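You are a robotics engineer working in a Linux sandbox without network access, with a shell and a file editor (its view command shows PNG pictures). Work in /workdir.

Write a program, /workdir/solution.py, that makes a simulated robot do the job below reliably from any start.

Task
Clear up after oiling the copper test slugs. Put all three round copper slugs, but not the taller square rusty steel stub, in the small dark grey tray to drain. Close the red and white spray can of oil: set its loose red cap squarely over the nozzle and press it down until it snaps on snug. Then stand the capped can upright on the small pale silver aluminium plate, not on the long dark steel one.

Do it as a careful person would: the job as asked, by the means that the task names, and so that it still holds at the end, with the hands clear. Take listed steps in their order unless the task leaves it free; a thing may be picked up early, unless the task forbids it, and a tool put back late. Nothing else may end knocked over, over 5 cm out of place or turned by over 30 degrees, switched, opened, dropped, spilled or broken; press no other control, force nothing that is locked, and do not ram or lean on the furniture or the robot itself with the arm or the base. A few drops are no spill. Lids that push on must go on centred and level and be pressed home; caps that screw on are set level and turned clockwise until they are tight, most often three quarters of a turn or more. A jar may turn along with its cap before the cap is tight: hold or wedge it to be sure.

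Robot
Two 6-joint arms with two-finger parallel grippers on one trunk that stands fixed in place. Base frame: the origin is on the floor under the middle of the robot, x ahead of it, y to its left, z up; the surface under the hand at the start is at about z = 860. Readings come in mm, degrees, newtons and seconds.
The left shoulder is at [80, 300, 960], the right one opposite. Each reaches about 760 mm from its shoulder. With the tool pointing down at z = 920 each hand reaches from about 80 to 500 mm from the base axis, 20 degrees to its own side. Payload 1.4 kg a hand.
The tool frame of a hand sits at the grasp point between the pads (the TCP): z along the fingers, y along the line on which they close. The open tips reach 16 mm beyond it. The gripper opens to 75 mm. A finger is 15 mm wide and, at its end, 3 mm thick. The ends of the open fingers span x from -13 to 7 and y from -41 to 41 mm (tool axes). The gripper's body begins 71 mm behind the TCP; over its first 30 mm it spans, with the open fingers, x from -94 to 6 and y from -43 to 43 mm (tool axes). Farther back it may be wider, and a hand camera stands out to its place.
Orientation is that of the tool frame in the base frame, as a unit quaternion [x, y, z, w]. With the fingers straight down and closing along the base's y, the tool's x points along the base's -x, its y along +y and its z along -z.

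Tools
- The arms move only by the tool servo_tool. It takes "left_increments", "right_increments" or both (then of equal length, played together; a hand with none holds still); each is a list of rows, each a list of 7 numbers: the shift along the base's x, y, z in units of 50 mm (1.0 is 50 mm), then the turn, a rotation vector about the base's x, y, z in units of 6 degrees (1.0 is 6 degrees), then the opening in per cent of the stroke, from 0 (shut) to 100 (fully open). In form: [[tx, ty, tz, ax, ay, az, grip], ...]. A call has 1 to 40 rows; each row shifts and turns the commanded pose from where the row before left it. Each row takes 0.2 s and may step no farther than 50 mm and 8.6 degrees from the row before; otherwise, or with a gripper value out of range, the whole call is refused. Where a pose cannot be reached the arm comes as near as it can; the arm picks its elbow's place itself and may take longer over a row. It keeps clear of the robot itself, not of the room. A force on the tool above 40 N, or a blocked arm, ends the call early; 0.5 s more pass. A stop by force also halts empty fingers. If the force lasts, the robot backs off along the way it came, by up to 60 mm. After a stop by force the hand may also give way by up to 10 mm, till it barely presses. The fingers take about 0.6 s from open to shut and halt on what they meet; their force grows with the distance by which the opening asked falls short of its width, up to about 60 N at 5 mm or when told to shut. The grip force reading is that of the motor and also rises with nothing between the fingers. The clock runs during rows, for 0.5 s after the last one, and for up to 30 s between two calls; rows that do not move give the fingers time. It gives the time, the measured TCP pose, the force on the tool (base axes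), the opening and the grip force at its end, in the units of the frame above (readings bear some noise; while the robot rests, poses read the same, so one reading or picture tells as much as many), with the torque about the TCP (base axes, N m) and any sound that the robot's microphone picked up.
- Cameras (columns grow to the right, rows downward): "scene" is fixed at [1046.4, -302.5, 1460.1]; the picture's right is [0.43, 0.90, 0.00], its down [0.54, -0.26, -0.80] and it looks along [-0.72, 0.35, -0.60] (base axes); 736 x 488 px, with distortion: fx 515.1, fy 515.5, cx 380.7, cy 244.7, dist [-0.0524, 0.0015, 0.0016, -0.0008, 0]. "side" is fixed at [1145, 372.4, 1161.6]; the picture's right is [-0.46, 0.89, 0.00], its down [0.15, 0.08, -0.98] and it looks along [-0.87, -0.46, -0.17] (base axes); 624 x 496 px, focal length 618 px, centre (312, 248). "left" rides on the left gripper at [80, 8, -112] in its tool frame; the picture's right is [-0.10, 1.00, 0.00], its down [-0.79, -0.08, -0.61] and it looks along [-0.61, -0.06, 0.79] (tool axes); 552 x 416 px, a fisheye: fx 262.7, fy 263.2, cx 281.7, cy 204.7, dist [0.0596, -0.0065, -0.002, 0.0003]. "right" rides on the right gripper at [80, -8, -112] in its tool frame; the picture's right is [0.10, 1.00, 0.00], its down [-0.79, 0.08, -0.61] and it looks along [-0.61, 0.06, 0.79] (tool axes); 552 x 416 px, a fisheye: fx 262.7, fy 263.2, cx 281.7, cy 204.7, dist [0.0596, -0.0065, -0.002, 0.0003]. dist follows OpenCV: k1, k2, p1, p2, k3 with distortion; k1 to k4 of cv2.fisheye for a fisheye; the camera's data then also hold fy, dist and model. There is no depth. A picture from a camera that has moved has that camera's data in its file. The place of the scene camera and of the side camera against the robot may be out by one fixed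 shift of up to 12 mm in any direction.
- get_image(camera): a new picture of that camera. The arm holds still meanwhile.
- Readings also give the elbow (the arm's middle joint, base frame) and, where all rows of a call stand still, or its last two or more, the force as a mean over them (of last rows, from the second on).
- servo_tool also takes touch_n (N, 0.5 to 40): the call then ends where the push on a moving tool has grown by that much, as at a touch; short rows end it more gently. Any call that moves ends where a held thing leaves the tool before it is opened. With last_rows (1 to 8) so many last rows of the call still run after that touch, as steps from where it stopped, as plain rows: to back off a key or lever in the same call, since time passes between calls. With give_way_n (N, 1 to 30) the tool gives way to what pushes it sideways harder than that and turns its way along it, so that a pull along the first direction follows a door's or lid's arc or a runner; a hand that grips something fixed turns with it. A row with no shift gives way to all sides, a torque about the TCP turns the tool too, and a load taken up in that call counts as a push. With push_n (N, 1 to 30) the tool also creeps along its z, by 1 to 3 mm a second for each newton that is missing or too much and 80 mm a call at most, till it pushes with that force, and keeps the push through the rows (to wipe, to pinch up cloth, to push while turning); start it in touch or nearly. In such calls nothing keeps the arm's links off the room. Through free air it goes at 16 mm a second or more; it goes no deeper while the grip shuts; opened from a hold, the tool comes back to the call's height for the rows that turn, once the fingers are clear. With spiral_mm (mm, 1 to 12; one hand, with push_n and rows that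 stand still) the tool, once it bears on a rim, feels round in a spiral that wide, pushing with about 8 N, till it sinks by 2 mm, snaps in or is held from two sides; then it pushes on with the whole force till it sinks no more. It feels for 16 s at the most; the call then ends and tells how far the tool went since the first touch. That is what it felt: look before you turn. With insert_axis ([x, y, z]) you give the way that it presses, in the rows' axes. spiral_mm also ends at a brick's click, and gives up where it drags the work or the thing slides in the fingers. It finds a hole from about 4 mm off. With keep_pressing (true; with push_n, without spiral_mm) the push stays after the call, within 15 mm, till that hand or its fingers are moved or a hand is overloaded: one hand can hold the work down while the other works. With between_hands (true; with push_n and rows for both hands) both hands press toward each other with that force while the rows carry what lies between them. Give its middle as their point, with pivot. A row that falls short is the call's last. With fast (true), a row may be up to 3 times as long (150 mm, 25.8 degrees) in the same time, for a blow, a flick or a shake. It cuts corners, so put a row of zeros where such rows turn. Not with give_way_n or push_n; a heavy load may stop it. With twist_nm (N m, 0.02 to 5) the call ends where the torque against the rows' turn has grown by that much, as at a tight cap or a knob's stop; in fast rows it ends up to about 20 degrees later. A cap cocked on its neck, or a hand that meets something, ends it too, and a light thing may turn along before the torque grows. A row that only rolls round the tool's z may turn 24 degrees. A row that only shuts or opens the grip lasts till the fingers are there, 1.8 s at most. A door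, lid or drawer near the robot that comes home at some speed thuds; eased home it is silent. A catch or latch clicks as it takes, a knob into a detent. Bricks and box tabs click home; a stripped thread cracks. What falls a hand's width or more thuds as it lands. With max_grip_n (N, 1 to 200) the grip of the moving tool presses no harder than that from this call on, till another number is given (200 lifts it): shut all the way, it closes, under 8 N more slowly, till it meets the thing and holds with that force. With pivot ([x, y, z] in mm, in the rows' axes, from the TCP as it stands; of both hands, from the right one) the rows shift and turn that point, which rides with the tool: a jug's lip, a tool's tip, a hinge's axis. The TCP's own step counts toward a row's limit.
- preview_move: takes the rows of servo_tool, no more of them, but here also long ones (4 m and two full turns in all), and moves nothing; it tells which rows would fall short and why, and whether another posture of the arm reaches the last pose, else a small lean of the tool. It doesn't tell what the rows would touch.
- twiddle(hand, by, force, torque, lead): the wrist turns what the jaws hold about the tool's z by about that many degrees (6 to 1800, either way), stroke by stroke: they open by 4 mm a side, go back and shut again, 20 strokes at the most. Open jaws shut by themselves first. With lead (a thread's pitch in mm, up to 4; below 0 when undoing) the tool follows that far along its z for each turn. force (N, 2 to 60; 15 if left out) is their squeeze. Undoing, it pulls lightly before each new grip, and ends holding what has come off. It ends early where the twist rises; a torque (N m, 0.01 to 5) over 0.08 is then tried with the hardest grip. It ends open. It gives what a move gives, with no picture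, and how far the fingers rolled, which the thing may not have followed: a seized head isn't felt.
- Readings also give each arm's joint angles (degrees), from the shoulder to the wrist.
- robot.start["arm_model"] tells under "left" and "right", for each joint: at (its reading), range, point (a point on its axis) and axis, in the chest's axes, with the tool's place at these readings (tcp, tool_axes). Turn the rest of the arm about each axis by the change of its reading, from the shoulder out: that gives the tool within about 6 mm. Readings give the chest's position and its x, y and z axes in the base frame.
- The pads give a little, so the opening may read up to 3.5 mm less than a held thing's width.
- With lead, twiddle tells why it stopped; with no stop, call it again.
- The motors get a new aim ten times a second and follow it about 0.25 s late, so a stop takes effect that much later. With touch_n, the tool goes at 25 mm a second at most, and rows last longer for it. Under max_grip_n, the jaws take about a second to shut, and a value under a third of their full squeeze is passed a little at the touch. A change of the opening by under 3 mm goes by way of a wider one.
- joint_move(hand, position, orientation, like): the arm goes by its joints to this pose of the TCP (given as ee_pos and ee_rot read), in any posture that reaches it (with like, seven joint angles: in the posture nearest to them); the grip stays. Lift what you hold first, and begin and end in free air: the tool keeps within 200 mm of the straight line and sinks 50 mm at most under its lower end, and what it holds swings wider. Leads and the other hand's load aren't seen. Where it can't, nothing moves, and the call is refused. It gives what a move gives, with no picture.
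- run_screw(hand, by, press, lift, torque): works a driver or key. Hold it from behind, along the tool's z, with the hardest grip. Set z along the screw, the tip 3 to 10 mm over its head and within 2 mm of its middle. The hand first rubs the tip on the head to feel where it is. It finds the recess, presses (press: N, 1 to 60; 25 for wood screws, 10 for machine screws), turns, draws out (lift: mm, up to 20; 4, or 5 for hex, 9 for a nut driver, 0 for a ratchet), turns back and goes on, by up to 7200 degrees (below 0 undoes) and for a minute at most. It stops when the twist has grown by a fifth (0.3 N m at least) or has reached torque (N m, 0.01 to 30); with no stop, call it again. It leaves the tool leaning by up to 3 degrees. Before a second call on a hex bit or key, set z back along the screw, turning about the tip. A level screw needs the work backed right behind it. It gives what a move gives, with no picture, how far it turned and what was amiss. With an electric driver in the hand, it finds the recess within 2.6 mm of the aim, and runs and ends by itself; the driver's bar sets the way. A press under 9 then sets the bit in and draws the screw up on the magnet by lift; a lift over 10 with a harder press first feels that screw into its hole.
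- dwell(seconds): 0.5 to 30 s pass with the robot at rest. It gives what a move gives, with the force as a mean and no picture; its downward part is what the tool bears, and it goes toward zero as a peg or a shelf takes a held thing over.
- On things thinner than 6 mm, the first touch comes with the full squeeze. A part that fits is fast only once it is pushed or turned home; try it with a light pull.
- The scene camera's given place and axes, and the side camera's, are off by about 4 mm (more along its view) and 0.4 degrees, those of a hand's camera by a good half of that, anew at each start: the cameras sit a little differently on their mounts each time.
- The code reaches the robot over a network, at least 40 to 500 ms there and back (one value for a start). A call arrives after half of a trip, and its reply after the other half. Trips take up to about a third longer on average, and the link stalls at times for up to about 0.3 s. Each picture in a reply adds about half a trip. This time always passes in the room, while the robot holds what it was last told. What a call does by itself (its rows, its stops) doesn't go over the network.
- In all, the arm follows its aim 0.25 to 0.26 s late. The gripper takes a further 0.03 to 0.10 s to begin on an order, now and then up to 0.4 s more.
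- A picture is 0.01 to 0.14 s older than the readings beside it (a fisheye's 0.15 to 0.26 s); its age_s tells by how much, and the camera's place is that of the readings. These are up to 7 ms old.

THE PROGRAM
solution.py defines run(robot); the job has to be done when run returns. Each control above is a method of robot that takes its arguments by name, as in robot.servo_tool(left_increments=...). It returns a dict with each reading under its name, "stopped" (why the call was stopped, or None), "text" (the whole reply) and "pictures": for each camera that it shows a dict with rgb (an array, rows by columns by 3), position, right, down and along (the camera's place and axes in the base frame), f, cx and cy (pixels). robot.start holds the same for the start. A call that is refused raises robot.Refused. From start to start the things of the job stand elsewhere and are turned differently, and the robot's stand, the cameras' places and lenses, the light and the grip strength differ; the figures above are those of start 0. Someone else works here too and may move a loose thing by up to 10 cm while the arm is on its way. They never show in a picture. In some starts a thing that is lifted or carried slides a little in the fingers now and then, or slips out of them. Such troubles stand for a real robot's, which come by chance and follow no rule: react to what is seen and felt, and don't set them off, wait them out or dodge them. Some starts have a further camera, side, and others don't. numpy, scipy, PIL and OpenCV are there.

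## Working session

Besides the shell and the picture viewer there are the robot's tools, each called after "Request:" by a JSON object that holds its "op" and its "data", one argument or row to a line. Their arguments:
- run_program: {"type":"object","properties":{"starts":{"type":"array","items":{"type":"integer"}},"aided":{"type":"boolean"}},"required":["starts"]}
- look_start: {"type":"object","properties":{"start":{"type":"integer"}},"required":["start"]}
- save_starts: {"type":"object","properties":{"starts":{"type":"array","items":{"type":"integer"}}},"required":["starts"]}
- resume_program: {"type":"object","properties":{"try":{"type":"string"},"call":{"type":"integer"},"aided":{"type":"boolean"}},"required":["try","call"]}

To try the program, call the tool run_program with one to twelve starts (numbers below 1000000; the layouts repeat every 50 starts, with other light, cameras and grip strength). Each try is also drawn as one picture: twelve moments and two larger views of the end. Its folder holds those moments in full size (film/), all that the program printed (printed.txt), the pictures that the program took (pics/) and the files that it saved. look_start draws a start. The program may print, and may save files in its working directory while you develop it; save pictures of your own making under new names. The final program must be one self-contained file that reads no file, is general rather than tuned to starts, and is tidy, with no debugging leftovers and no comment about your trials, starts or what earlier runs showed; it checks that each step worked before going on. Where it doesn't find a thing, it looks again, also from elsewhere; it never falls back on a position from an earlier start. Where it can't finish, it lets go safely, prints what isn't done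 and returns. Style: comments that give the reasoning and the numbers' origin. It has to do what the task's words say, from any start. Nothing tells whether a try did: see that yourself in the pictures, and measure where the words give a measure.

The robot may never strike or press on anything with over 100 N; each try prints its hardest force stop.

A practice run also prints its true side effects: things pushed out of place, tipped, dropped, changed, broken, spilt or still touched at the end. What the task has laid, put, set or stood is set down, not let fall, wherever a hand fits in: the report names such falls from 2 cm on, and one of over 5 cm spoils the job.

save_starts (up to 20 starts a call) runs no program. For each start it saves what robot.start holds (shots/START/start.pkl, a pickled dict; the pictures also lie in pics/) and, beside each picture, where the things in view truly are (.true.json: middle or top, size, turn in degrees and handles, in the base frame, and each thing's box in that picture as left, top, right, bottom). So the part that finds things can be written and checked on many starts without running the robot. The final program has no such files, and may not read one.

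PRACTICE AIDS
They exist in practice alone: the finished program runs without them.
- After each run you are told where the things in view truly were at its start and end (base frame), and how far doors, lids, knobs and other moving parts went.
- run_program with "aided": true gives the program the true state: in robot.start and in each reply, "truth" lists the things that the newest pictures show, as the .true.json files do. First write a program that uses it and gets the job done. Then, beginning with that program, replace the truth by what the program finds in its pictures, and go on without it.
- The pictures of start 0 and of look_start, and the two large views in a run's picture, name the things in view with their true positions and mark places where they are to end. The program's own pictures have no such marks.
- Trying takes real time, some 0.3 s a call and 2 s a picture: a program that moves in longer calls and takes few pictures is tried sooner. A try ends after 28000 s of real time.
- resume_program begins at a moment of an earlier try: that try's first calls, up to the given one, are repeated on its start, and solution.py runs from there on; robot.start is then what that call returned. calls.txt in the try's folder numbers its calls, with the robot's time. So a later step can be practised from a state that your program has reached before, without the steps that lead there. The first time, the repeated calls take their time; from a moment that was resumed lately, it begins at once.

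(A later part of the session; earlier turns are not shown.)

```bash
cd /workdir/dev; cat src/1_geometry.py src/2_arm.py
```

```text
"""Clear up after oiling: the slugs go into the tray, the cap onto the can, the can onto the plate.

Three facts about the robot shape this program:

* A hand is truly some degrees and up to 15 mm away from where it is read.  So every
  picture is fitted to models of the things, and one Kalman filter corrects the hands,
  the fixed cameras and the things together (Scene).
* With the fingers straight down the arms reach neither the top of the can nor the far
  half of the bench.  So the hands lean forward, and a search chooses the arm, lean and
  heading that keep the hand, its camera and the wrist clear of everything (Planner).
* The joints are soft, the wrist most of all.  So a weight is carried, and the cap is
  pressed, by commanding each joint ahead by its torque over its stiffness (Arm).

Units: mm, degrees, N.  Poses are 4 x 4 matrices in the base frame.
"""
import copy
import itertools
from collections import namedtuple
from contextlib import suppress
from functools import partial

import cv2
import numpy as np
from numpy.linalg import inv, norm
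from scipy.spatial.transform import Rotation

# ---------------------------------------------------------------- poses

BENCH = 860.0  # height of the bench top, from the task
X, Y, Z = np.eye(3)


def shift(offset):
    offset = np.asarray(offset, float)
    pose = np.tile(np.eye(4), offset.shape[:-1] + (1, 1))
    pose[..., :3, 3] = offset
    return pose


def turn(rotvec):
    rotvec = np.asarray(rotvec, float)
    pose = np.tile(np.eye(4), rotvec.shape[:-1] + (1, 1))
    matrices = Rotation.from_rotvec(rotvec.reshape(-1, 3), degrees=True).as_matrix()
    pose[..., :3, :3] = matrices.reshape(rotvec.shape[:-1] + (3, 3))
    return pose


def about(axis, degrees):
    return turn(np.multiply.outer(degrees, axis))


def place(pose):
    return pose[..., :3, 3]


def apply(pose, points):
    return points @ np.swapaxes(pose[..., :3, :3], -1, -2) + place(pose)[..., None, :]


def moved(pose, step):
    """The pose shifted by step[:3] and turned about its own origin by step[3:] (base axes)."""
    step = np.asarray(step, float)
    return shift(place(pose) + step[..., :3]) @ turn(step[..., 3:]) @ shift(-place(pose)) @ pose


def difference(start, end):
    """The step for which moved(start, step) is end."""
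    rotation = Rotation.from_matrix(end[..., :3, :3] @ np.swapaxes(start[..., :3, :3], -1, -2))
    return np.concatenate([place(end) - place(start), rotation.as_rotvec(degrees=True)], -1)


def tool_pose(point, heading, lean):
    """Jaws closing level; the fingers lean from straight down toward the heading."""
    return shift(point) @ about(Z, heading) @ about(Y, 180 - np.asarray(lean, float))


def heading_of(pose):
    return bearing(pose[..., :3, 1]) - 90


def bearing(way):
    return np.degrees(np.arctan2(way[..., 1], way[..., 0]))


def angle_between(one, other):
    return np.abs((one - other + 180) % 360 - 180)


def tilt_of(pose):
    return np.degrees(np.arccos(np.clip(pose[..., 2, 2], -1, 1)))


def grid(*axes):
    return np.stack(np.meshgrid(*axes, indexing="ij"), -1).reshape(-1, len(axes)).astype(float)


def ramp(value, zero, one):
    return np.clip((value - zero) / (one - zero), 0, 1)


# ---------------------------------------------------------------- the things


def lathe(*profile):
    """Points on the rings (radius, height) of a round thing."""
    angle = np.radians(np.arange(0, 360, 5))
    return np.concatenate([np.c_[r * np.cos(angle), r * np.sin(angle), 0 * angle + z]
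                           for r, z in profile])


def rounded(radius, foot, top, fillet):
    """A cylinder with a rounded top edge."""
    return lathe((radius, foot), *[(radius - fillet + fillet * np.cos(a),
                                    top - fillet + fillet * np.sin(a))
                                   for a in np.radians([0, 22, 45, 68, 90])])


def block(corner, *levels):
    """Points on the round-cornered rectangles (length, width, height) of a square thing."""
    angle = np.radians(np.arange(7.5, 360, 15))
    way = np.c_[np.cos(angle), np.sin(angle)]
    return np.concatenate([np.c_[np.sign(way) * (np.array([a, b]) / 2 - corner) + corner * way,
                                 0 * angle + z] for a, b, z in levels])


class Shape:
    """A model with its origin under its middle.  Parts are (look, points of a convex hull)."""

    def __init__(self, size, parts, weight=0.0, wall=0.0):
        self.radius = size[0] / 2 if len(size) == 2 else None  # None for square things
        self.half = np.array([size[0], size[-2], size[-1]]) / 2
        self.width, self.height = size[-2:]
        self.parts, self.weight, self.wall = parts, weight, wall
        # The outline of a small slug in the jaws fits tilts of 15 degrees as well as none.
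        self.shows_tilt = self.height > 40
        # Points all over the surface, 5 to 7 mm apart, for masks and for clearances.
        counts = np.ceil(self.half / 3.5).astype(int) + 1
        points = grid(*[np.linspace(-h, h, n) for h, n in zip(self.half, counts)])
        points[:, 2] += self.half[2]
        reach = np.maximum(norm(points[:, :2], axis=1, keepdims=True), 1e-9)
        if self.radius:
            points[:, :2] *= np.minimum(1, self.radius / reach)
        self.skin = points[np.abs(self.distance(points)) < 1]

    def distance(self, points):
        """Signed distance to the solid; for a tray, to its walls."""
        if self.radius:
            side = np.hypot(points[..., 0], points[..., 1]) - self.radius
        else:
            a, b = np.abs(points[..., 0]) - self.half[0], np.abs(points[..., 1]) - self.half[1]
            side = np.hypot(np.maximum(a, 0), np.maximum(b, 0)) + np.minimum(np.maximum(a, b), 0)
        if self.wall:
            side = np.maximum(side, -side - self.wall)
        end = np.abs(points[..., 2] - self.half[2]) - self.half[2]
        return (np.hypot(np.maximum(side, 0), np.maximum(end, 0))
                + np.minimum(np.maximum(side, end), 0))


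def slug_shape(diameter, height):
    # Solid copper weighs 8.96 g/ccm; the edges are rounded by about 2 mm.
    weight = np.pi * diameter ** 2 / 4 * height * 8.96e-6 * 9.81
    return Shape((diameter, height), [("copper", rounded(diameter / 2 - 0.3, 0.8, height, 2))],
                 weight)


# Sizes as measured on the things.  The two small slugs are 30 and 34 mm tall, which the
# fixed cameras can hardly tell apart, so one model serves for both.
TALL_SLUG, SMALL_SLUG = slug_shape(34, 58), slug_shape(29, 32)
LABEL_FOOT, LABEL_TOP = 4.0, 126.5  # the can's label; a red band runs round its lowest 13 mm
CAP_SEAT = 130.0  # height of the cap's rim on the can when it is home
LABEL = ("label", lathe((32.5, LABEL_FOOT), (32.5, LABEL_TOP)))
CAP = Shape((66, 46), [("red", rounded(32.5, 0, 45.5, 5))], 0.2)
CAN = Shape((66, 162), [LABEL], 2.5)
CAPPED_CAN = Shape((66, 176), [LABEL, ("red", CAP.parts[0][1] + CAP_SEAT * Z)], 2.7)
STUB = Shape((32, 32, 112), [("rust", block(1, (31.5, 31.5, 0), (31.5, 31.5, 112))),
                             ("steel", block(1, (31.5, 31.5, 112)))])
# The tray's rim is a light line, so its inner edge is the one that shows all the way round.
TRAY = Shape((160, 120, 35), [("tray", block(8, (153, 113, 35))),
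                              ("tray", block(8, (152, 112, 0), (153, 113, 35)))], wall=5)
PLATE = Shape((150, 100, 4), [("plate", block(0.1, (150, 100, 0), (150, 100, 4)))])
TRAY_FLOOR = 4.0


class Body:
    """Anything whose pose is estimated.  A held thing's pose is kept relative to the hand."""

    def __init__(self, name, pose=None):
        self.name, self.local, self.holder = name, pose, None

    @property
    def pose(self):
        return self.local if self.holder is None else self.holder.pose @ self.local

    @pose.setter
    def pose(self, pose):
        self.local = pose if self.holder is None else inv(self.holder.pose) @ pose


class Thing(Body):
    def __init__(self, name, shape):
        super().__init__(name)
        self.shape = shape
        self.doubted = False  # the newest pictures show its place, but not the thing
        self.false_alarms = 0  # how often it was doubted, and yet was there

    @property
    def known(self):
        return self.local is not None

    @property
    def middle(self):
        return place(self.pose) + self.shape.half[2] * self.pose[:3, 2]

    @property
    def lying(self):
        return 45 < tilt_of(self.pose) < 135

    @property
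    def rest_height(self):
        """Height of its middle over what it rests on."""
        return self.shape.radius if self.lying else self.shape.half[2]

    @property
    def levelling(self):
        """The least turn after which it rests flat."""
        axis = self.pose[:3, 2]
        flat = axis * ([1, 1, 0] if self.lying else Z)
        return turn(Rotation.align_vectors(flat, axis)[0].as_rotvec(degrees=True))

    def at(self, pose):
        """A copy that stands elsewhere."""
        other = copy.copy(self)
        other.holder, other.local = None, pose
        return other

    def distance(self, points):
        return self.shape.distance((points - place(self.pose)) @ self.pose[:3, :3])

    def covers(self, point, margin):
        """Whether a point lies over this square thing, at least margin inside its edge."""
        local = (point - place(self.pose)) @ self.pose[:3, :3]
        return np.all(np.abs(local[..., :2]) < self.shape.half[:2] - margin, -1)

    def spheres(self):
        return apply(self.pose, self.shape.skin), np.full(len(self.shape.skin), 4.0)


# ---------------------------------------------------------------- the arms

# The chain as robot.start["arm_model"] gives it, with angles counted from a straight, upright
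# arm: base yaw, shoulder, elbow, wrist pitch, wrist yaw, roll.
SHOULDER_OUT, UPPER_ARM, FOREARM, WRIST = 20.0, 264.0, 252.2, 74.0
WRIST_TO_TCP = np.array([44.0, 0.0, 166.5])
JOINT_AXES = np.array([Z, Y, Y, Y, X, Z])
# The joints' ranges less 4 degrees.  A nearly straight elbow jerks, so the wrist stays within
# the span that the arm has with the elbow bent by 20 degrees.
JOINT_LOW = np.array([-140, -84, 0, -70, -84, -114])
JOINT_HIGH = np.array([140, 114, 157, 98, 84, 114])
LONGEST_SPAN = 508.4
STIFFNESS = np.array([80, 80, 80, 10, 10, 10])  # N m/rad: read force against joint lag
# Under a weight, the robot stops as blocked once the tool truly hangs this far from its command.
MOST_SAG = 90.0
FULL_OPENING = 75.0

# A finger as the hand camera shows it: tool z, x of its far edge, thickness.  The near edge
# runs straight along x = 7.
FINGER = np.array([[15, -6, 3], [12, -8.3, 3], [0, -17.5, 5], [-10, -23.5, 7.2], [-20, -30, 10.8],
                   [-30, -36.5, 14.8], [-50, -55, 23.3], [-71, -85, 24]])[::-1]


def finger_spheres():
    """Spheres (x, y, z, r) that fill one finger out to its back; its pad lies at y = 0."""
    spheres, z = [], 12.5
    while z > -72:
        far, thickness = (np.interp(z, FINGER[:, 0], FINGER[:, i]) for i in (1, 2))
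        r = max(thickness / 2, 3.5)
        count = int((7 - far - 2 * r) / (2 * r)) + 2
        spheres += [(x, thickness - r, z, r) for x in np.linspace(7 - r, far + r, count)]
        z -= 1.5 * r
    return np.array(spheres)


def rod(start, end, radius, count):
    return np.c_[np.linspace(start, end, count), np.full(count, radius)]


FINGER_SPHERES = finger_spheres()
# The gripper's body as the task gives it, and the motor behind it as the pictures show it.
BODY_SPHERES = np.vstack([np.c_[grid(np.linspace(-80, -8, 4), np.linspace(-32, 32, 4), [-87]),
                                np.full(16, 18)], rod([-44, 0, -120], [-44, 0, -166], 32, 3)])
# Upper arm, forearm and wrist link, each in the frame of the joint before it.
LINK_SPHERES = {1: rod(0 * Z, UPPER_ARM * Z, 50, 8), 2: rod(-25 * X, FOREARM * Z, 42, 9),
                3: np.vstack([rod(0 * Z, WRIST * Z, 38, 3), rod([-40, 0, WRIST], [-72, 0, WRIST], 40, 2)])}


class Setback(Exception):
    """A step went wrong, so that the job has to be looked at afresh."""


class Arm(Body):
    """One arm.  Its pose is the estimate of where the tool truly is."""

    def __init__(self, robot, name):
        super().__init__(name)
        self.robot, self.side = robot, 1 if name == "left" else -1
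        self.base = np.array([60.0, 300.0 * self.side, 960.0])
        self.reply = robot.start
        self.reading = self.command = self.aim = self.pose = self.read_pose()
        self.seen_from = self.reading  # the reading at the last picture
        self.mount = inv(self.reading) @ camera_pose(robot.start["pictures"][name])
        self.grip = min(self.opening / FULL_OPENING * 100, 100.0)
        self.push = 0.0  # the upward force that the command is ahead by
        self.most_sag = MOST_SAG
        self.trim = np.zeros(3)  # offset of the command that makes up for friction
        # At rest the hand is high up, out of the other's way, and its camera faces the work.
        self.rest = tool_pose([310, 275 * self.side, 1120], -30 * self.side, 40)
        self.came_from = self.rest  # where its last long way began
        self.held, self.held_width = None, 0.0
        self.release = FULL_OPENING  # the opening that clears all of what it holds
        self.sounds = []

    def read_pose(self):
        rotation = Rotation.from_quat(self.reply[self.name + "_ee_rot"])
        return shift(self.reply[self.name + "_ee_pos"]) @ turn(rotation.as_rotvec(degrees=True))

    @property
    def opening(self):
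        return self.reply[self.name + "_opening"]

    @property
    def slipped(self):
        """Whether the jaws have closed further since they took hold."""
        return bool(self.held) and self.opening < self.held_width - 4

    # ---- kinematics

    def joints(self, poses):
        """Joint angles that come nearest to the tool poses, and the room that the joints have left.

        That room is in mm, and a degree counts as 2 mm.
        """
        wrist = place(poses) - poses[..., :3, :3] @ WRIST_TO_TCP - self.base
        yaw = np.arctan2(wrist[..., 1], wrist[..., 0])
        axes = about(Z, -np.degrees(yaw)) @ poses
        pitch = np.arctan2(axes[..., 0, 2], axes[..., 2, 2]) % (2 * np.pi)
        out = np.hypot(wrist[..., 0], wrist[..., 1]) - SHOULDER_OUT - WRIST * np.sin(pitch)
        up = wrist[..., 2] - WRIST * np.cos(pitch)
        span = np.hypot(out, up)
        squares = np.minimum(span, LONGEST_SPAN) ** 2 - UPPER_ARM ** 2 - FOREARM ** 2
        elbow = np.arccos(np.maximum(squares / (2 * UPPER_ARM * FOREARM), -1))
        shoulder = np.arctan2(out, up) - np.arctan2(FOREARM * np.sin(elbow),
                                                    UPPER_ARM + FOREARM * np.cos(elbow))
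        angles = np.degrees(np.stack([yaw, shoulder, elbow, pitch - shoulder - elbow,
                                      -np.arcsin(np.clip(axes[..., 1, 2], -1, 1)),
                                      np.arctan2(axes[..., 1, 0], axes[..., 1, 1])], -1))
        margin = np.minimum(angles - JOINT_LOW, JOINT_HIGH - angles).min(-1)
        return angles, np.minimum(2 * margin, LONGEST_SPAN - span)

    def slack(self, poses, push=0.0):
        """The room that the joints have at true tool poses, with an upward push."""
        readings = self.to_reading(poses)
        return self.joints(self.pushing(readings, push) if push else readings)[1]

    def sag_left(self, poses, weight):
        """How much more the tool may sag at true poses where it bears a weight."""
        commands = self.pushing(self.to_reading(poses), weight)
        return self.most_sag - norm(place(commands) - place(poses), axis=-1)

    def frames(self, angles):
        """The frames of the six joints, and last that of the tool."""
        offsets = [self.base, SHOULDER_OUT * X, UPPER_ARM * Z, FOREARM * Z, WRIST * Z, 0 * Z]
        frames = [np.eye(4)]
        for i, offset in enumerate(offsets):
            frames.append(frames[-1] @ shift(offset) @ about(JOINT_AXES[i], angles[..., i]))
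        return frames[1:] + [frames[-1] @ shift(WRIST_TO_TCP)]

    def pushing(self, poses, force):
        """The commands under which the tool stays at the poses and pushes upward with the force.

        Merely aiming lower would bend the soft wrist alone, and so shove the tool forward.
        """
        angles = self.joints(poses)[0]
        *joints, tool = self.frames(angles)
        levers = np.stack([np.cross(frame[..., :3, :3] @ axis, place(tool) - place(frame))[..., 2]
                           for frame, axis in zip(joints, JOINT_AXES)], -1) / 1000
        return self.frames(angles + np.degrees(levers * force / STIFFNESS))[-1]

    def finger_spheres(self, poses, opening):
        one = FINGER_SPHERES[:, :3] + opening / 2 * Y
        return apply(poses, np.vstack([one, one * [1, -1, 1]])), np.tile(FINGER_SPHERES[:, 3], 2)

    def other_spheres(self, poses, camera=True):
        """The gripper's body, the links and the hand camera: a 22 mm cube on a rod."""
        hand = BODY_SPHERES
        if camera:
            middle = place(self.mount) - 10 * self.mount[:3, 2]
            hand = np.vstack([hand, rod([-15, 0, -128], middle, 7, 8), [*middle, 14]])
        frames = self.frames(self.joints(poses)[0])
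        groups = [(poses, hand)] + [(frames[i], link) for i, link in LINK_SPHERES.items()]
        return (np.concatenate([apply(frame, group[:, :3]) for frame, group in groups], -2),
                np.concatenate([group[:, 3] for _, group in groups]))

    # ---- motion

    def to_reading(self, poses):
        """What the arm will read when the tool is truly at these poses."""
        return poses @ (inv(self.pose) @ self.reading)

    def doubt(self, poses):
        """By how many mm the error at these true poses may differ from that at the last picture.

        It changes with the posture: across the bench by 10 mm as a rule, and by 20 mm at most.
        """
        steps = difference(self.seen_from, self.to_reading(poses))
        return np.minimum(norm(steps[..., :3], axis=-1) + 4 * norm(steps[..., 3:], axis=-1), 400) / 20

    def note(self, reply):
        """Follow the readings.  Their error arises mostly in the wrist, so it rides with the tool."""
        self.reply = reply
        reading = self.read_pose()
        self.pose, self.reading = reading @ inv(self.reading) @ self.pose, reading
        if reply.get("heard"):
            self.sounds.append(str(reply["heard"]))

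    def send(self, commands, rest):
        """Play command poses, one a row, and then some rows at rest."""
        rows, last = [], self.command
        for command in commands:
            step = difference(last, command)
            # A row may step 50 mm and 8.6 degrees, given in units of 50 mm and 6 degrees.
            count = int(max(norm(step[:3]) / 48, norm(step[3:]) / 8)) + 1
            rows += [[*(step[:3] / 50 / count), *(step[3:] / 6 / count), self.grip]] * count
            last = command
        rows += [[0.0] * 6 + [self.grip]] * rest
        for first in range(0, len(rows), 40):
            part = [[float(value) for value in row] for row in rows[first:first + 40]]
            self.note(self.robot.servo_tool(**{self.name + "_increments": part}))
            stopped = self.reply["stopped"]
            if stopped:
                if "blocked" in stopped and self.held and self.push >= 0:
                    self.most_sag -= 10  # so that the next plan spares this arm
                # After a stop the robot takes the measured pose as its command.
                self.break_off(stopped, self.reading, 0.0)
            if "out of reach" in self.reply["text"]:  # a row that falls short is the call's last
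                self.break_off(f"the {self.name} arm has reached its limit",
                               self.pushing(self.reading, self.push), self.push)
        self.command = last
        if self.slipped:  # rid of the weight, the hand has sprung up
            self.break_off(f"the {self.held.name} has slipped", last, 0.0)

    def break_off(self, why, command, push):
        """Whatever follows starts from where the tool is, not from where it was sent."""
        self.aim, self.command, self.push, self.trim = self.reading, command, push, np.zeros(3)
        raise Setback(why)

    def go(self, poses, speed=150.0, push=None, rest=1):
        """Take the true tool through the poses in straight lines, easing in and out.

        The upward push changes evenly on the way to the one given.
        """
        aims, knots = [self.aim, *self.to_reading(np.reshape(poses, (-1, 4, 4)))], [0.0]
        steps = [difference(a, b) for a, b in zip(aims, aims[1:])]
        push = self.push if push is None else push
        for step in steps:  # a degree counts as 5 mm, the way that the wrist goes with it
            knots.append(knots[-1] + max(norm(step[:3]), 5 * norm(step[3:]), 1e-6))
        if knots[-1] > 100:  # a trim holds only near where it was found
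            self.trim[:2] = 0
        # Rows last 0.2 s; easing makes the fastest of them 1.5 times the mean.
        count = int(max(1.5 * knots[-1] / (0.2 * speed), abs(push - self.push) / 1.5)) + 1
        commands, aim = [], self.aim
        for share in np.arange(1, count + 1) / count:
            way = knots[-1] * share ** 2 * (3 - 2 * share)
            i = min(np.searchsorted(knots, way), len(steps)) - 1
            before, aim = aim, moved(aims[i], steps[i] * (way - knots[i]) / (knots[i + 1] - knots[i]))
            # Friction leaves a rising tool about 8 mm low.
            self.trim[2] = np.clip(self.trim[2] + (aim - before)[2, 3], 0, 8)
            force = self.push + share * (push - self.push)
            commands.append(self.pushing(shift(self.trim) @ aim, force))
        self.send(commands, rest)
        self.aim, self.push = aims[-1], push

    @property
    def target(self):
        """The true pose that the arm was last sent to."""
        return self.aim @ inv(self.reading) @ self.pose

    def centre(self, tolerance=1.0):
        """Work off the level part of the lag that friction leaves.

        The height is left alone: the shoulder sticks and slips by about 6 mm either way.
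        """
        for _ in range(3):
            lag = (place(self.aim) - place(self.reading)) * [1, 1, 0]
            if norm(lag) < tolerance:
                break
            self.trim = np.clip(self.trim + 0.8 * lag, -8, 8)
            self.go(self.target)

    def set_opening(self, width):
        self.grip = float(np.clip(width / FULL_OPENING * 100, 0, 100))
        self.send([], 5)

    def heard(self, word):
        return any(word in sound for sound in self.sounds)
```

```bash
cd /workdir/dev; cat src/3_view.py src/4_scene.py
```

```text
# ---------------------------------------------------------------- pictures

# For each look: the plane in which its outline shows, the step there that counts as a clear
# edge, and whether the thing may be lighter or darker than what is behind it.
EDGES = {"copper": ("orange", 12, False), "red": ("red", 20, False), "tray": ("dark", 7, False),
         "rust": ("dark", 7, True), "steel": ("dark", 7, True), "plate": ("dark", 5, True), "label": ("dark", 5, True)}
# The colours on the can's near side, and their heights, for the label and for the cap.
CAN_MARKS = {"label": [("red", [10]), ("label", [70, 120])], "red": [("red", [140, 165])]}
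Outline = namedtuple("Outline", "look points normals marks")


def camera_pose(picture):
    pose = shift(picture["position"])
    axes = np.array([picture["right"], picture["down"], picture["along"]]).T
    pose[:3, :3] = Rotation.from_matrix(axes).as_matrix()
    return pose


def sample(plane, pixels):
    """The plane's values at the pixels.  OpenCV takes these as an image of limited size."""
    count = pixels.size // 2
    flat = np.zeros((count // 512 + 1, 512, 2), np.float32)
    flat.reshape(-1, 2)[:count] = pixels.reshape(-1, 2)
    values = cv2.remap(plane, flat, None, cv2.INTER_LINEAR, borderMode=cv2.BORDER_REPLICATE)
    return values.reshape(-1, *plane.shape[2:])[:count].reshape(pixels.shape[:-1] + plane.shape[2:])


class View:
    """A picture, and the body (a hand or a fixed camera) that it was taken from."""

    def __init__(self, picture, body, mount):
        self.body, self.mount = body, mount
        self.focal = np.array([picture["f"], picture.get("fy", picture["f"])])
        self.centre = np.array([picture["cx"], picture["cy"]])
        self.fisheye = picture.get("model") == "fisheye"
        self.lens = np.r_[picture.get("dist", []), np.zeros(5)]
        self.rgb = picture["rgb"]
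        self.height, self.width = self.rgb.shape[:2]
        self.slopes, self.depths = {}, {}
        self.read_colours()

    def read_colours(self):
        rgb = cv2.GaussianBlur(self.rgb.astype(np.float32), (0, 0), 0.7)
        # The bench is grey: its median colour gives the white balance and the light level.
        pixels = self.project(grid(np.arange(450, 800, 10), np.arange(-400, 400, 10), [BENCH]))
        pixels = np.unique(pixels[self.inside(pixels)] // 4, axis=0) * 4 + 2
        bench = 1 + (sample(rgb, pixels) if len(pixels) > 50 else rgb[::8, ::8].reshape(-1, 3))
        colourful = np.ptp(bench, axis=1) / bench.max(1)  # leave out what stands on it
        bench = bench[colourful <= max(0.3, np.percentile(colourful, 10))]
        bench = bench[bench.mean(1) >= np.percentile(bench.mean(1), 30)]
        r, g, b = cv2.split(rgb / np.median(bench / bench.mean(1, keepdims=True), 0))
        light = (r + g + b) / 3 / np.median(bench.mean(1))
        self.planes = {"orange": r - b, "red": r - g, "dark": -60 * np.log(g + 15)}
        # Measured ranges of warmth and hue: copper 0.27 to 0.53 and 0.25 to 0.35, the cap over
        # 0.5 and about 0, rust 0.15 to 0.3 and 0.3 to 0.4.  Tray and plate are grey; the tray has
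        # under 0.9 of the bench's light, the aluminium 1.0 to 1.5, the steel plate about 0.75.
        warmth, hue = (r - b) / (r + 10), (g - b) / (np.abs(r - b) + 3)
        brown, grey = ramp(hue, 0.12, 0.2) * ramp(hue, 0.52, 0.42), ramp(warmth, 0.2, 0.08)
        self.colours = {
            "copper": ramp(warmth, 0.2, 0.34) * brown,
            "red": ramp(warmth, 0.2, 0.45) * ramp(hue, 0.2, 0.1),
            "rust": 0.4 + 0.6 * ramp(warmth, 0.08, 0.18) * ramp(warmth, 0.42, 0.32) * brown,
            "label": ramp(warmth, 0.4, 0.2) * ramp(light, 0.25, 0.5),
            "steel": np.ones_like(grey),  # the stub's sawn top mirrors whatever is above it
            "tray": grey * ramp(light, 1.3, 0.85),
            "plate": grey * ramp(light, 0.65, 0.95)}

    @property
    def pose(self):
        return self.body.pose @ self.mount

    def project(self, points, pose=None):
        pose = self.pose if pose is None else pose
        x, y, z = np.moveaxis((points - place(pose)[..., None, :]) @ pose[..., :3, :3], -1, 0)
        k = self.lens
        if self.fisheye:
            across = np.hypot(x, y) + 1e-9
            angle = np.minimum(np.arctan2(across, z), 1.6)
            a2 = angle * angle
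            gain = angle * (1 + a2 * (k[0] + a2 * (k[1] + a2 * (k[2] + a2 * k[3])))) / across
            u, v = x * gain, y * gain
        else:
            x, y = x / np.maximum(z, 1), y / np.maximum(z, 1)
            r2 = np.minimum(x * x + y * y, 2)
            gain = 1 + r2 * (k[0] + r2 * (k[1] + r2 * k[4]))
            u = x * gain + 2 * k[2] * x * y + k[3] * (r2 + 2 * x * x)
            v = y * gain + 2 * k[3] * x * y + k[2] * (r2 + 2 * y * y)
        return np.stack([u, v], -1) * self.focal + self.centre

    def inside(self, pixels):
        u, v = pixels[..., 0], pixels[..., 1]
        inside = (u > 3) & (v > 3) & (u < self.width - 4) & (v < self.height - 4)
        if self.fisheye:  # its picture is black beyond about 1.1 focal lengths
            inside &= np.hypot(u - self.centre[0], v - self.centre[1]) < 1.08 * self.focal[0]
        return inside

    def shade(self, name, points, radii):
        """Note how far away a solid is in each pixel that it covers, at half resolution."""
        ranges = norm(points - place(self.pose), axis=1)
        pixels = np.clip(self.project(points) / 2, -999, 999).round().astype(int)
        sizes = np.ceil(self.focal[0] / 2 * radii / np.maximum(ranges, radii)).astype(int)
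        ahead = (points - place(self.pose)) @ self.pose[:3, 2] > 0
        depth = np.full(((self.height + 1) // 2, (self.width + 1) // 2), np.inf, np.float32)
        for i in np.argsort(-ranges):
            if ahead[i]:
                cv2.circle(depth, tuple(pixels[i].tolist()), int(sizes[i]), float(ranges[i]), -1)
        self.depths[name] = depth

    def depth_without(self, thing):
        return np.minimum.reduce([d for name, d in self.depths.items() if name != thing.name])

    def visible(self, points, pixels, depth):
        u, v = (np.clip(pixels[..., i] / 2, 0, depth.shape[1 - i] - 1).astype(int) for i in (0, 1))
        return self.inside(pixels) & (norm(points - place(self.pose), axis=-1) < depth[v, u] + 5)

    def outlines(self, thing, most):
        """For each part: points along its outline, their outward normals in the picture,
        and (look, points) that ought to show that look's colour."""
        eye, pose, outlines = place(self.pose), thing.pose, []
        for look, hull in thing.shape.parts:
            hull = apply(pose, hull)
            middle = hull.mean(0)
            axes = np.linalg.svd((middle - eye)[None])[2]  # along and across the line of sight
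            rays = (hull - eye) @ axes.T
            flat = 1000 * rays[:, 1:] / np.maximum(np.abs(rays[:, :1]), 1)
            corners = hull[cv2.convexHull(flat.astype(np.float32), returnPoints=False)[:, 0]]
            corners = np.vstack([corners, corners[:1]])
            rays = (corners - eye) / norm(corners - eye, axis=1, keepdims=True)
            way = np.r_[0, np.cumsum(norm(np.diff(rays, axis=0), axis=1))] * self.focal[0]
            stops = np.linspace(0, way[-1], int(np.clip(way[-1] / 4, 20, most)), endpoint=False)
            stops = (stops + np.array([[-0.7], [0], [0.7]])) % way[-1]
            points = np.stack([np.interp(stops, way, corners[:, i]) for i in range(3)], -1)
            marks = [(look, np.vstack([middle + (points[1, ::3] - middle) * k for k in (0.4, 0.8)]))]
            if thing.shape is TRAY and not outlines:
                marks = []  # through its opening the slugs may show
            if thing.shape in (CAN, CAPPED_CAN):
                # Of the label's top edge and of the cap's rim only the near halves show.
                local, toward = apply(inv(pose), points), apply(inv(pose), eye[None])[0] * [1, 1, 0]
                toward /= norm(toward)
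                hidden = ((local[1, :, 2] > LABEL_TOP - 0.01) & (local[1, :, 2] < CAP_SEAT + 0.01)
                          & (local[1] @ toward < 0))
                local[:, hidden] -= 2 * (local[:, hidden] @ toward)[..., None] * toward
                points = apply(pose, local)
                front = lathe((32.5, 0))[::2]
                front = front[front @ toward > 18]
                marks = [(kind, apply(pose, np.vstack([front + height * Z for height in heights])))
                         for kind, heights in CAN_MARKS[look]]
            before, pixels, after = self.project(points)
            normals = (after - before)[:, ::-1] * [1, -1]
            normals /= norm(normals, axis=1, keepdims=True) + 1e-9
            normals *= np.sign(np.sum(normals * (pixels - self.project(middle[None]))))
            outlines.append(Outline(look, points[1], normals, marks))
        return outlines

    def edge_strength(self, outline, pixels, blur):
        """From 0 to 1: whether an edge of the right kind and direction runs through the pixels."""
        plane, clear, either_way = EDGES[outline.look]
        if (plane, blur) not in self.slopes:
            smooth = cv2.GaussianBlur(self.planes[plane], (0, 0), blur)
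            slope = np.dstack([cv2.Sobel(smooth, -1, 1, 0), cv2.Sobel(smooth, -1, 0, 1)]) / 8
            self.slopes[plane, blur] = slope * (2.5 * blur + 1)  # scaled to the step's height
        slope = sample(self.slopes[plane, blur], pixels)
        across = -np.sum(slope * outline.normals, -1)
        along = np.sum(slope * outline.normals[:, ::-1] * [1, -1], -1)
        step = np.maximum((np.abs(across) if either_way else across) - 1.5 * np.abs(along), 0)
        return step / (step + 0.5 * clear)

    def likeness(self, thing, offsets, blur, depth):
        """For the thing shifted by each offset: how well it matches, and how much of it shows."""
        strengths, shown, colours = [], [], []
        for outline in self.outlines(thing, 40):
            points = outline.points + offsets[:, None]
            pixels = self.project(points)
            shown.append(self.visible(points, pixels, depth))
            strengths.append(self.edge_strength(outline, pixels, blur) * shown[-1])
            for look, marks in outline.marks:
                points = marks + offsets[:, None]
                pixels = self.project(points)
                seen = self.visible(points, pixels, depth)
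                fits = sample(self.colours[look], pixels) * seen
                colours.append((fits.sum(1) + 0.8) / (seen.sum(1) + 1))  # 0.8 where none shows
        shown = np.hstack(shown).mean(1)
        return np.hstack(strengths).mean(1) / (shown + 1e-6) * np.min(colours, 0), shown

    def find_edges(self, thing, reach):
        """Outline points, the pixels that each moves across the outline per mm of shift,
        and how many pixels outward the edge in the picture lies."""
        depth, found = self.depth_without(thing), []
        offsets = np.arange(-reach, reach + 0.1, 0.25)
        for outline in self.outlines(thing, 120):
            plane, clear, either_way = EDGES[outline.look]
            points, normals = outline.points, outline.normals
            pixels = self.project(points)
            lines = pixels[:, None] + offsets[:, None] * normals[:, None]
            # Five lines side by side quieten the grain.
            steps = 0
            for aside in np.arange(-2, 3)[:, None, None] * normals[:, ::-1] * [1, -1]:
                inner, outer = (sample(self.planes[plane],
                                       lines + (aside + k * normals)[:, None]) for k in (-1, 1))
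                steps = steps + (inner - outer) / 5
            steps = np.abs(steps) if either_way else steps
            peaks = np.zeros_like(steps)
            peaks[:, 1:-1] = steps[:, 1:-1] * (steps[:, 1:-1] >= np.maximum(steps[:, :-2], steps[:, 2:]))
            best = np.argmax(peaks * np.exp(-(offsets / reach) ** 2), 1)
            good = self.visible(points, pixels, depth) & (peaks[np.arange(len(best)), best] > 0.4 * clear)
            gains = np.stack([np.sum((self.project(points + axis) - pixels) * normals, 1)
                              for axis in (X, Y, Z)], 1)
            found.append((points[good], gains[good], offsets[best][good]))
        return found

    def bench_edge(self, nearest):
        """The x of the bench's front edge: the first long, straight step in brightness before the
        nearest thing.  If none shows, the edge is taken to lie right at that thing."""
        xs = np.arange(nearest, nearest - 150, -2.0)
        points = grid(xs, np.arange(-600, 600, 10), [BENCH]).reshape(len(xs), -1, 3)
        seen = self.visible(points, self.project(points), np.minimum.reduce([*self.depths.values()]))
        near, far = (sample(self.planes["dark"], self.project(points + k * X)) for k in (-3, 3))
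        # Out of 8, the edge scores about 6, and stains and shadows stay under 2.
        steps = np.sum(np.minimum(np.abs(near - far), 8) * seen, 1) / (seen.sum(1) + 5)
        return xs[np.argmax(steps > 3.5)]

    def finger_offset(self, arm):
        """How far along the tool's y the open fingers lie from where the camera's data put them."""
        z = np.linspace(-22, 4, 14)
        shifts = grid(np.arange(-8, 8.1, 1), np.arange(-7, 7.1, 0.25), [0])
        steps = 0
        for side in (-1, 1):  # the pads' far edges stand dark against what lies beyond
            edge = np.c_[np.interp(z, FINGER[:, 0], FINGER[:, 1]), 0 * z + side * arm.opening / 2, z]
            inner, outer = (sample(self.planes["dark"], self.project(
                edge + shifts[:, None] + k * side * Y, self.mount)) for k in (0.8, -0.8))
            steps = steps + np.tanh((inner - outer) / 40).mean(1)
        return shifts[np.argmax(steps), 1]


# ---------------------------------------------------------------- what is where

WORK_LOW, WORK_HIGH = np.array([280.0, -500.0]), np.array([830.0, 480.0])  # what a hand can reach
# Likenesses: from which a thing counts as seen, which nothing else reaches in a partial view,
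# and from which no better place need be sought.
FOUND, CHANCE, SURE = 0.27, 0.39, 0.5
STANDING = np.array([1, 1, 0, 0, 0, 1.0])  # a thing on the bench can only slide and turn


def resting_poses(shape, fallen):
    """The ways in which a thing can rest with its middle over the origin."""
    if shape.radius is None:
        yaws = np.arange(0, 90, 15) if shape is STUB else np.arange(0, 180, 7.5)
        return about(Z, yaws)
    lying = shift(shape.radius * Z) @ about(Y, 90) @ shift(-shape.half[2] * Z)
    return [np.eye(4), *(about(Z, np.arange(0, 180, 15)) @ lying if fallen else [])]


class Scene:
    """Estimates of the hands, the fixed cameras and the things, with their joint covariance."""

    def __init__(self, robot):
        self.robot, self.random = robot, np.random.default_rng(0)
        self.arms = [Arm(robot, "left"), Arm(robot, "right")]
        self.cameras = {name: Body(name, camera_pose(picture))
< truncated lines 260-280 >
...ount = shift(-view.finger_offset(arm) * Y) @ arm.mount

    def loosen(self, body, spread, anew=False):
        slot = self.slot[body.name]
        if anew:
            self.covariance[slot, :] = self.covariance[:, slot] = 0
        self.covariance[slot, slot] += np.diag(np.square(spread))

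    def loosen_held(self, thing, spread, anew=False):
        self.loosen(thing, np.repeat([spread, spread if thing.shape.shows_tilt else 0.3], 3), anew)

    def known(self):
        return [thing for thing in self.things if thing.known]

    def standing(self):
        return [thing for thing in self.known() if thing.holder is None]

    def floor(self, point):
        """The height of what a thing rests on at a point."""
        for support, height in ((self.tray, TRAY_FLOOR), (self.plate, PLATE.height)):
            if support.known and support.covers(point, 0):
                return BENCH + height
        return BENCH

    def drop(self, thing):
        """How far a thing is above where it would rest."""
        return thing.middle[2] - thing.rest_height - self.floor(thing.middle)

    # ---- taking and fitting pictures

    def picture(self, name):
        picture = self.robot.get_image(camera=name)["pictures"][name]
        if name in self.cameras:
            return View(picture, self.cameras[name], np.eye(4))
        arm = next(arm for arm in self.arms if arm.name == name)
        # The reading's error changes with the posture, and a little with any move or load.
        doubt = arm.doubt(arm.pose)
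        self.loosen(arm, np.repeat([0.7 + doubt / 2.5, 0.25 + doubt / 17], 3))
        arm.seen_from = arm.reading
        return View(picture, arm, arm.mount)

    def shade(self, view):
        view.depths = {}
        for thing in self.known():
            if thing is not self.plate:
                view.shade(thing.name, *thing.spheres())
        for arm in self.arms:
            own = view.body is arm
            spheres = [arm.finger_spheres(arm.pose, arm.opening), arm.other_spheres(arm.pose, not own)]
            points, radii = (np.concatenate(part) for part in zip(*spheres))
            view.shade(arm.name, points, radii + (0 if own else 5))

    def align(self, view):
        """Bring a picture within a pixel or two, by trying poses as its covariance allows."""
        slot, outlines = self.slot[view.body.name], []
        spread = self.covariance[slot, slot] + np.diag([2, 2, 2, 0.03, 0.03, 0.03])
        self.shade(view)
        for thing in self.standing():
            depth = view.depth_without(thing)
            for outline in view.outlines(thing, 40):
                seen = view.visible(outline.points, view.project(outline.points), depth)
                if seen.any():
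                    outlines.append(outline._replace(points=outline.points[seen],
                                                     normals=outline.normals[seen]))
        # A tray's rim is easily taken for the edge of its floor, so many guesses are improved
        # side by side before one of them wins.
        guesses = np.zeros((1500, 6))
        for scale, blur, keep in ((1.2, 3, 50), (0.45, 2, 15), (0.25, 1.5, 4), (0.1, 1, 1)):
            noise = self.random.multivariate_normal(np.zeros(6), spread, 1500)
            steps = np.repeat(guesses, 1500 // len(guesses), 0) + scale * noise
            poses = moved(view.body.pose, steps) @ view.mount
            scores = -0.5 * np.sum(steps @ inv(spread) * steps, 1)
            for outline in outlines:
                scores += view.edge_strength(outline, view.project(outline.points, poses), blur).sum(1)
            steps, scores = steps.reshape(len(guesses), -1, 6), scores.reshape(len(guesses), -1)
            best = np.argsort(-scores.max(1))[:keep]
            guesses = steps[best, scores[best].argmax(1)]
        view.body.pose = moved(view.body.pose, guesses[0])
        return guesses[0]

    def fit(self, views, total):
        """An iterated Kalman update from the edges in the pictures.

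        total is the step by which the estimates have left their priors already.
        """
        bodies = [*self.arms, *self.cameras.values(), *self.known()]
        things = [thing for thing in self.known() if not thing.doubted]
        size = len(self.covariance)
        for reach in (6, 4, 3, 2, 2):
            rows, misses, groups = [np.zeros((0, size))], [np.zeros(0)], []
            for view, thing in itertools.product(views, things):
                for points, gains, offsets in view.find_edges(thing, reach):
                    row = np.zeros((len(points), size))
                    for body, sign in ((thing, 1), (thing.holder, 1), (view.body, -1)):
                        if body is not None:
                            lever = np.radians(np.cross(points - place(body.pose), gains))
                            row[:, self.slot[body.name]] += sign * np.hstack([gains, lever])
                    groups += [len(rows)] * len(points)
                    rows.append(row)
                    misses.append(offsets)
            rows, misses = np.vstack(rows), np.concatenate(misses)
            # Blur and shading move a whole outline in or out by about 0.4 pixel: one more
            # unknown for each outline.
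            members = np.equal.outer(groups, np.unique(groups)).astype(float)
            rows = np.hstack([rows, members])
            prior = np.zeros((rows.shape[1],) * 2)
            prior[:size, :size] = self.covariance
            prior[size:, size:] = 0.4 ** 2 * np.eye(members.shape[1])
            done = np.r_[total, np.zeros(members.shape[1])]
            step = np.zeros(len(done))
            for _ in range(5):
                # Neighbouring points err alike, so each counts as if good to 1.3 pixels only;
                # points far off the rest count less still.
                weights = 1 / (1 + ((misses - rows @ step) / (reach / 3)) ** 2) / 1.3 ** 2
                posterior = prior @ inv(np.eye(len(done)) + (rows.T * weights) @ rows @ prior)
                step = posterior @ (rows.T * weights) @ (misses + rows @ done) - done
            for body in bodies:
                body.pose = moved(body.pose, step[self.slot[body.name]])
            total = total + step[:size]
        posterior = posterior[:size, :size]
        self.covariance = (posterior + posterior.T) / 2

    # ---- searching

    def likeness(self, thing, views, depths, offsets, blur):
        """A match from 0 to 1 over all views, marked down where little of the thing shows."""
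        sums = np.zeros((2, len(offsets)))
        for view, depth in zip(views, depths):
            match, shown = view.likeness(thing, offsets, blur + (view.body in self.arms), depth)
            sums += [match * shown, shown]
        return sums[0] / np.maximum(sums[1] + 0.05, 0.6), sums[1]

    def check(self, thing, views):
        depths = [view.depth_without(thing) for view in views]
        match, shown = self.likeness(thing, views, depths, np.zeros((1, 3)), 1)
        return match[0], shown[0]

    def search(self, thing, views, low, high, fallen=False):
        """The best match for the thing with its middle between two corners: (likeness, pose)."""
        depths = [view.depth_without(thing) for view in views]
        # Other things may stand in the tray or on the plate, but not in each other's place.
        flat = (self.tray, self.plate)
        others = [other for other in self.standing()
                  if other not in (thing, self.plate) and (other is self.tray or thing not in flat)]
        spacing = 6 if thing in flat else 4
        low, high = np.maximum(low, WORK_LOW), np.minimum(high, WORK_HIGH)
        spots = grid(np.arange(low[0], high[0], spacing), np.arange(low[1], high[1], spacing), [BENCH])
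        # Skip the places that are taken, and those where no view shows the thing's colour.
        for other in others:
            spots = spots[other.distance(spots + 15 * Z) > min(thing.shape.half[:2]) - 6]
        look = thing.shape.parts[0][0]
        marks = spots + min(thing.shape.half[2], 20) * Z
        fits = np.zeros(len(spots), bool)
        for view in views:
            colour = cv2.dilate(view.colours["red" if look == "label" else look],
                                np.ones((5, 5) if look != "label" else (25, 25)))
            pixels = view.project(marks)
            fits |= view.inside(pixels) & (sample(colour, pixels) > 0.5)
        spots = spots[fits]
        # An outline hardly changes within a tile, so it is worked out once and shifted.
        tile = 70 if any(view.body in self.arms for view in views) else 160
        tiles = (spots[:, 0] // tile * 100 + spots[:, 1] // tile)
        candidates = []
        for key in np.unique(tiles):
            group = spots[tiles == key]
            middle = group.mean(0)
            for rest in resting_poses(thing.shape, fallen):
                trial = thing.at(shift(middle) @ rest)
                matches = self.likeness(trial, views, depths, group - middle, 2)[0]
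                candidates.append((matches.max(), shift(group[np.argmax(matches)]) @ rest))
        best = (0.0, None)
        offsets = grid(np.linspace(-1, 1, 9), np.linspace(-1, 1, 9), [0]) * spacing
        for _, pose in sorted(candidates, key=lambda candidate: -candidate[0])[:6]:
            if thing.shape.radius:
                pose = shift((self.floor(place(pose)) - BENCH) * Z) @ pose
            round_and_upright = thing.shape.radius and tilt_of(pose) < 45
            for yaw in [0] if round_and_upright else [-5, -2.5, 0, 2.5, 5]:
                trial = thing.at(moved(pose, [0, 0, 0, 0, 0, yaw]))
                matches = self.likeness(trial, views, depths, offsets, 1)[0]
                if matches.max() > best[0]:
                    best = (matches.max(), shift(offsets[np.argmax(matches)]) @ trial.pose)
        return best

    def search_hand(self, thing, views):
        """The best match for a held thing that may have slid down or turned between the pads."""
        depths = [view.depth_without(thing) for view in views]
        hand = thing.holder.pose
        slides = grid(np.arange(-21, 22, 1.5), [0], np.arange(15, -75, -1.5))
        offsets = slides @ about(Z, heading_of(hand))[:3, :3].T
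        best = (0.0, None)
        for angle in np.arange(-30, 31, 5) if thing.shape.shows_tilt else [0]:
            trial = thing.at(hand @ about(Y, angle) @ thing.local)
            # The farther it is supposed to have gone, the better the match has to be.
            matches = (self.likeness(trial, views, depths, offsets, 1)[0]
                       * (1 - np.abs(slides) @ [0.01, 0, 0.004] - 0.005 * abs(angle)))
            if matches.max() > best[0]:
                best = (matches.max(), shift(offsets[np.argmax(matches)]) @ trial.pose)
        return best

    def recognise(self, thing, views, everywhere, least=FOUND):
        """Check that a thing is where it was, or else find it again."""
        match, shown = self.check(thing, views) if thing.known else (0.0, 1.0)
        if thing.doubted and match > CHANCE:
            thing.doubted = False
            thing.false_alarms += 1
        if match > SURE or shown < 0.5:  # of a hidden thing there is nothing new to learn
            return
        if thing.holder:
            (better, pose), least = self.search_hand(thing, views), 0
        elif not thing.known or (everywhere and match < FOUND):
            better, pose = self.search(thing, views, WORK_LOW, WORK_HIGH,
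                                       fallen=thing.known and thing in self.slugs)
        else:  # someone may have moved it by 100 mm
            better, pose = self.search(thing, views, thing.middle[:2] - 120, thing.middle[:2] + 120)
        if better and thing in self.standing():  # a leap has to match better than by chance
            better -= (CHANCE - FOUND) * ramp(norm(place(pose) - place(thing.pose)), 10, 40)
        # A survey has views from all sides, so there even a slightly better match is believed.
        if better > max(least, match + (0.02 if everywhere else 0.12)):
            if thing.holder:
                thing.pose = pose
                self.loosen_held(thing, 4, anew=True)
            else:
                self.put(thing, pose, 10)
            for view in views:
                self.shade(view)
        elif not thing.holder:  # for a held thing the jaws vouch
            # Shadow or glare may spoil the match from one side; that mustn't stop the job twice.
            thing.doubted |= max(match, better) < least / 3 ** thing.false_alarms

    def update(self, views, everywhere):
        total = np.zeros(len(self.covariance))
        for view in views:
            total[self.slot[view.body.name]] = self.align(view)
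        for view in views:
            self.shade(view)
        for thing in self.things if everywhere else self.known():
            self.recognise(thing, views, everywhere)
        self.fit(views, total)

    def look(self, arm):
        """Correct the estimates from the scene camera and from this hand's camera."""
        for thing in self.standing():  # it may have been nudged
            self.loosen(thing, 0.3 * STANDING)
        if arm.held:  # it may have slid
            self.loosen_held(arm.held, 1.5)
        self.update([self.picture("scene"), self.picture(arm.name)], False)

    def survey(self):
        """Look for everything, everywhere, with every camera."""
        views = [self.picture(name) for name in ("scene", *{*self.cameras} - {"scene"}, "left", "right")]
        if not self.known():
            # The coloured things are plain in one picture, and bring the others into register.
            self.shade(views[0])
            for thing in (self.can, self.cap, *self.slugs):
                self.recognise(thing, views[:1], True, least=SURE)
        for _ in range(2):
            self.update(views, True)
        if self.edge is None and self.known():
            self.edge = views[0].bench_edge(min(thing.middle[0] for thing in self.known()) - 10)

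    # ---- taking hold and letting go

    def put(self, thing, pose, spread):
        """Take a thing as resting at a pose, and forget where it was."""
        thing.holder, thing.doubted = None, False
        thing.pose = pose
        self.loosen(thing, STANDING * [spread, spread, 0, 0, 0, 5], anew=True)

    def attach(self, thing, arm):
        """The closed jaws have centred the thing between them."""
        across = arm.pose[:3, 1]
        pose = shift((place(arm.pose) - thing.middle) @ across * across) @ thing.pose
        thing.holder, thing.doubted = arm, False
        arm.held, arm.held_width = thing, arm.opening
        thing.pose = pose
        self.loosen_held(thing, 1.5, anew=True)

    def detach(self, arm):
        """The thing has come to rest straight below where it was held."""
        thing, arm.held = arm.held, None
        middle = thing.middle - self.drop(thing) * Z
        self.put(thing, shift(middle) @ thing.levelling @ shift(-thing.middle) @ thing.pose, 3)
```

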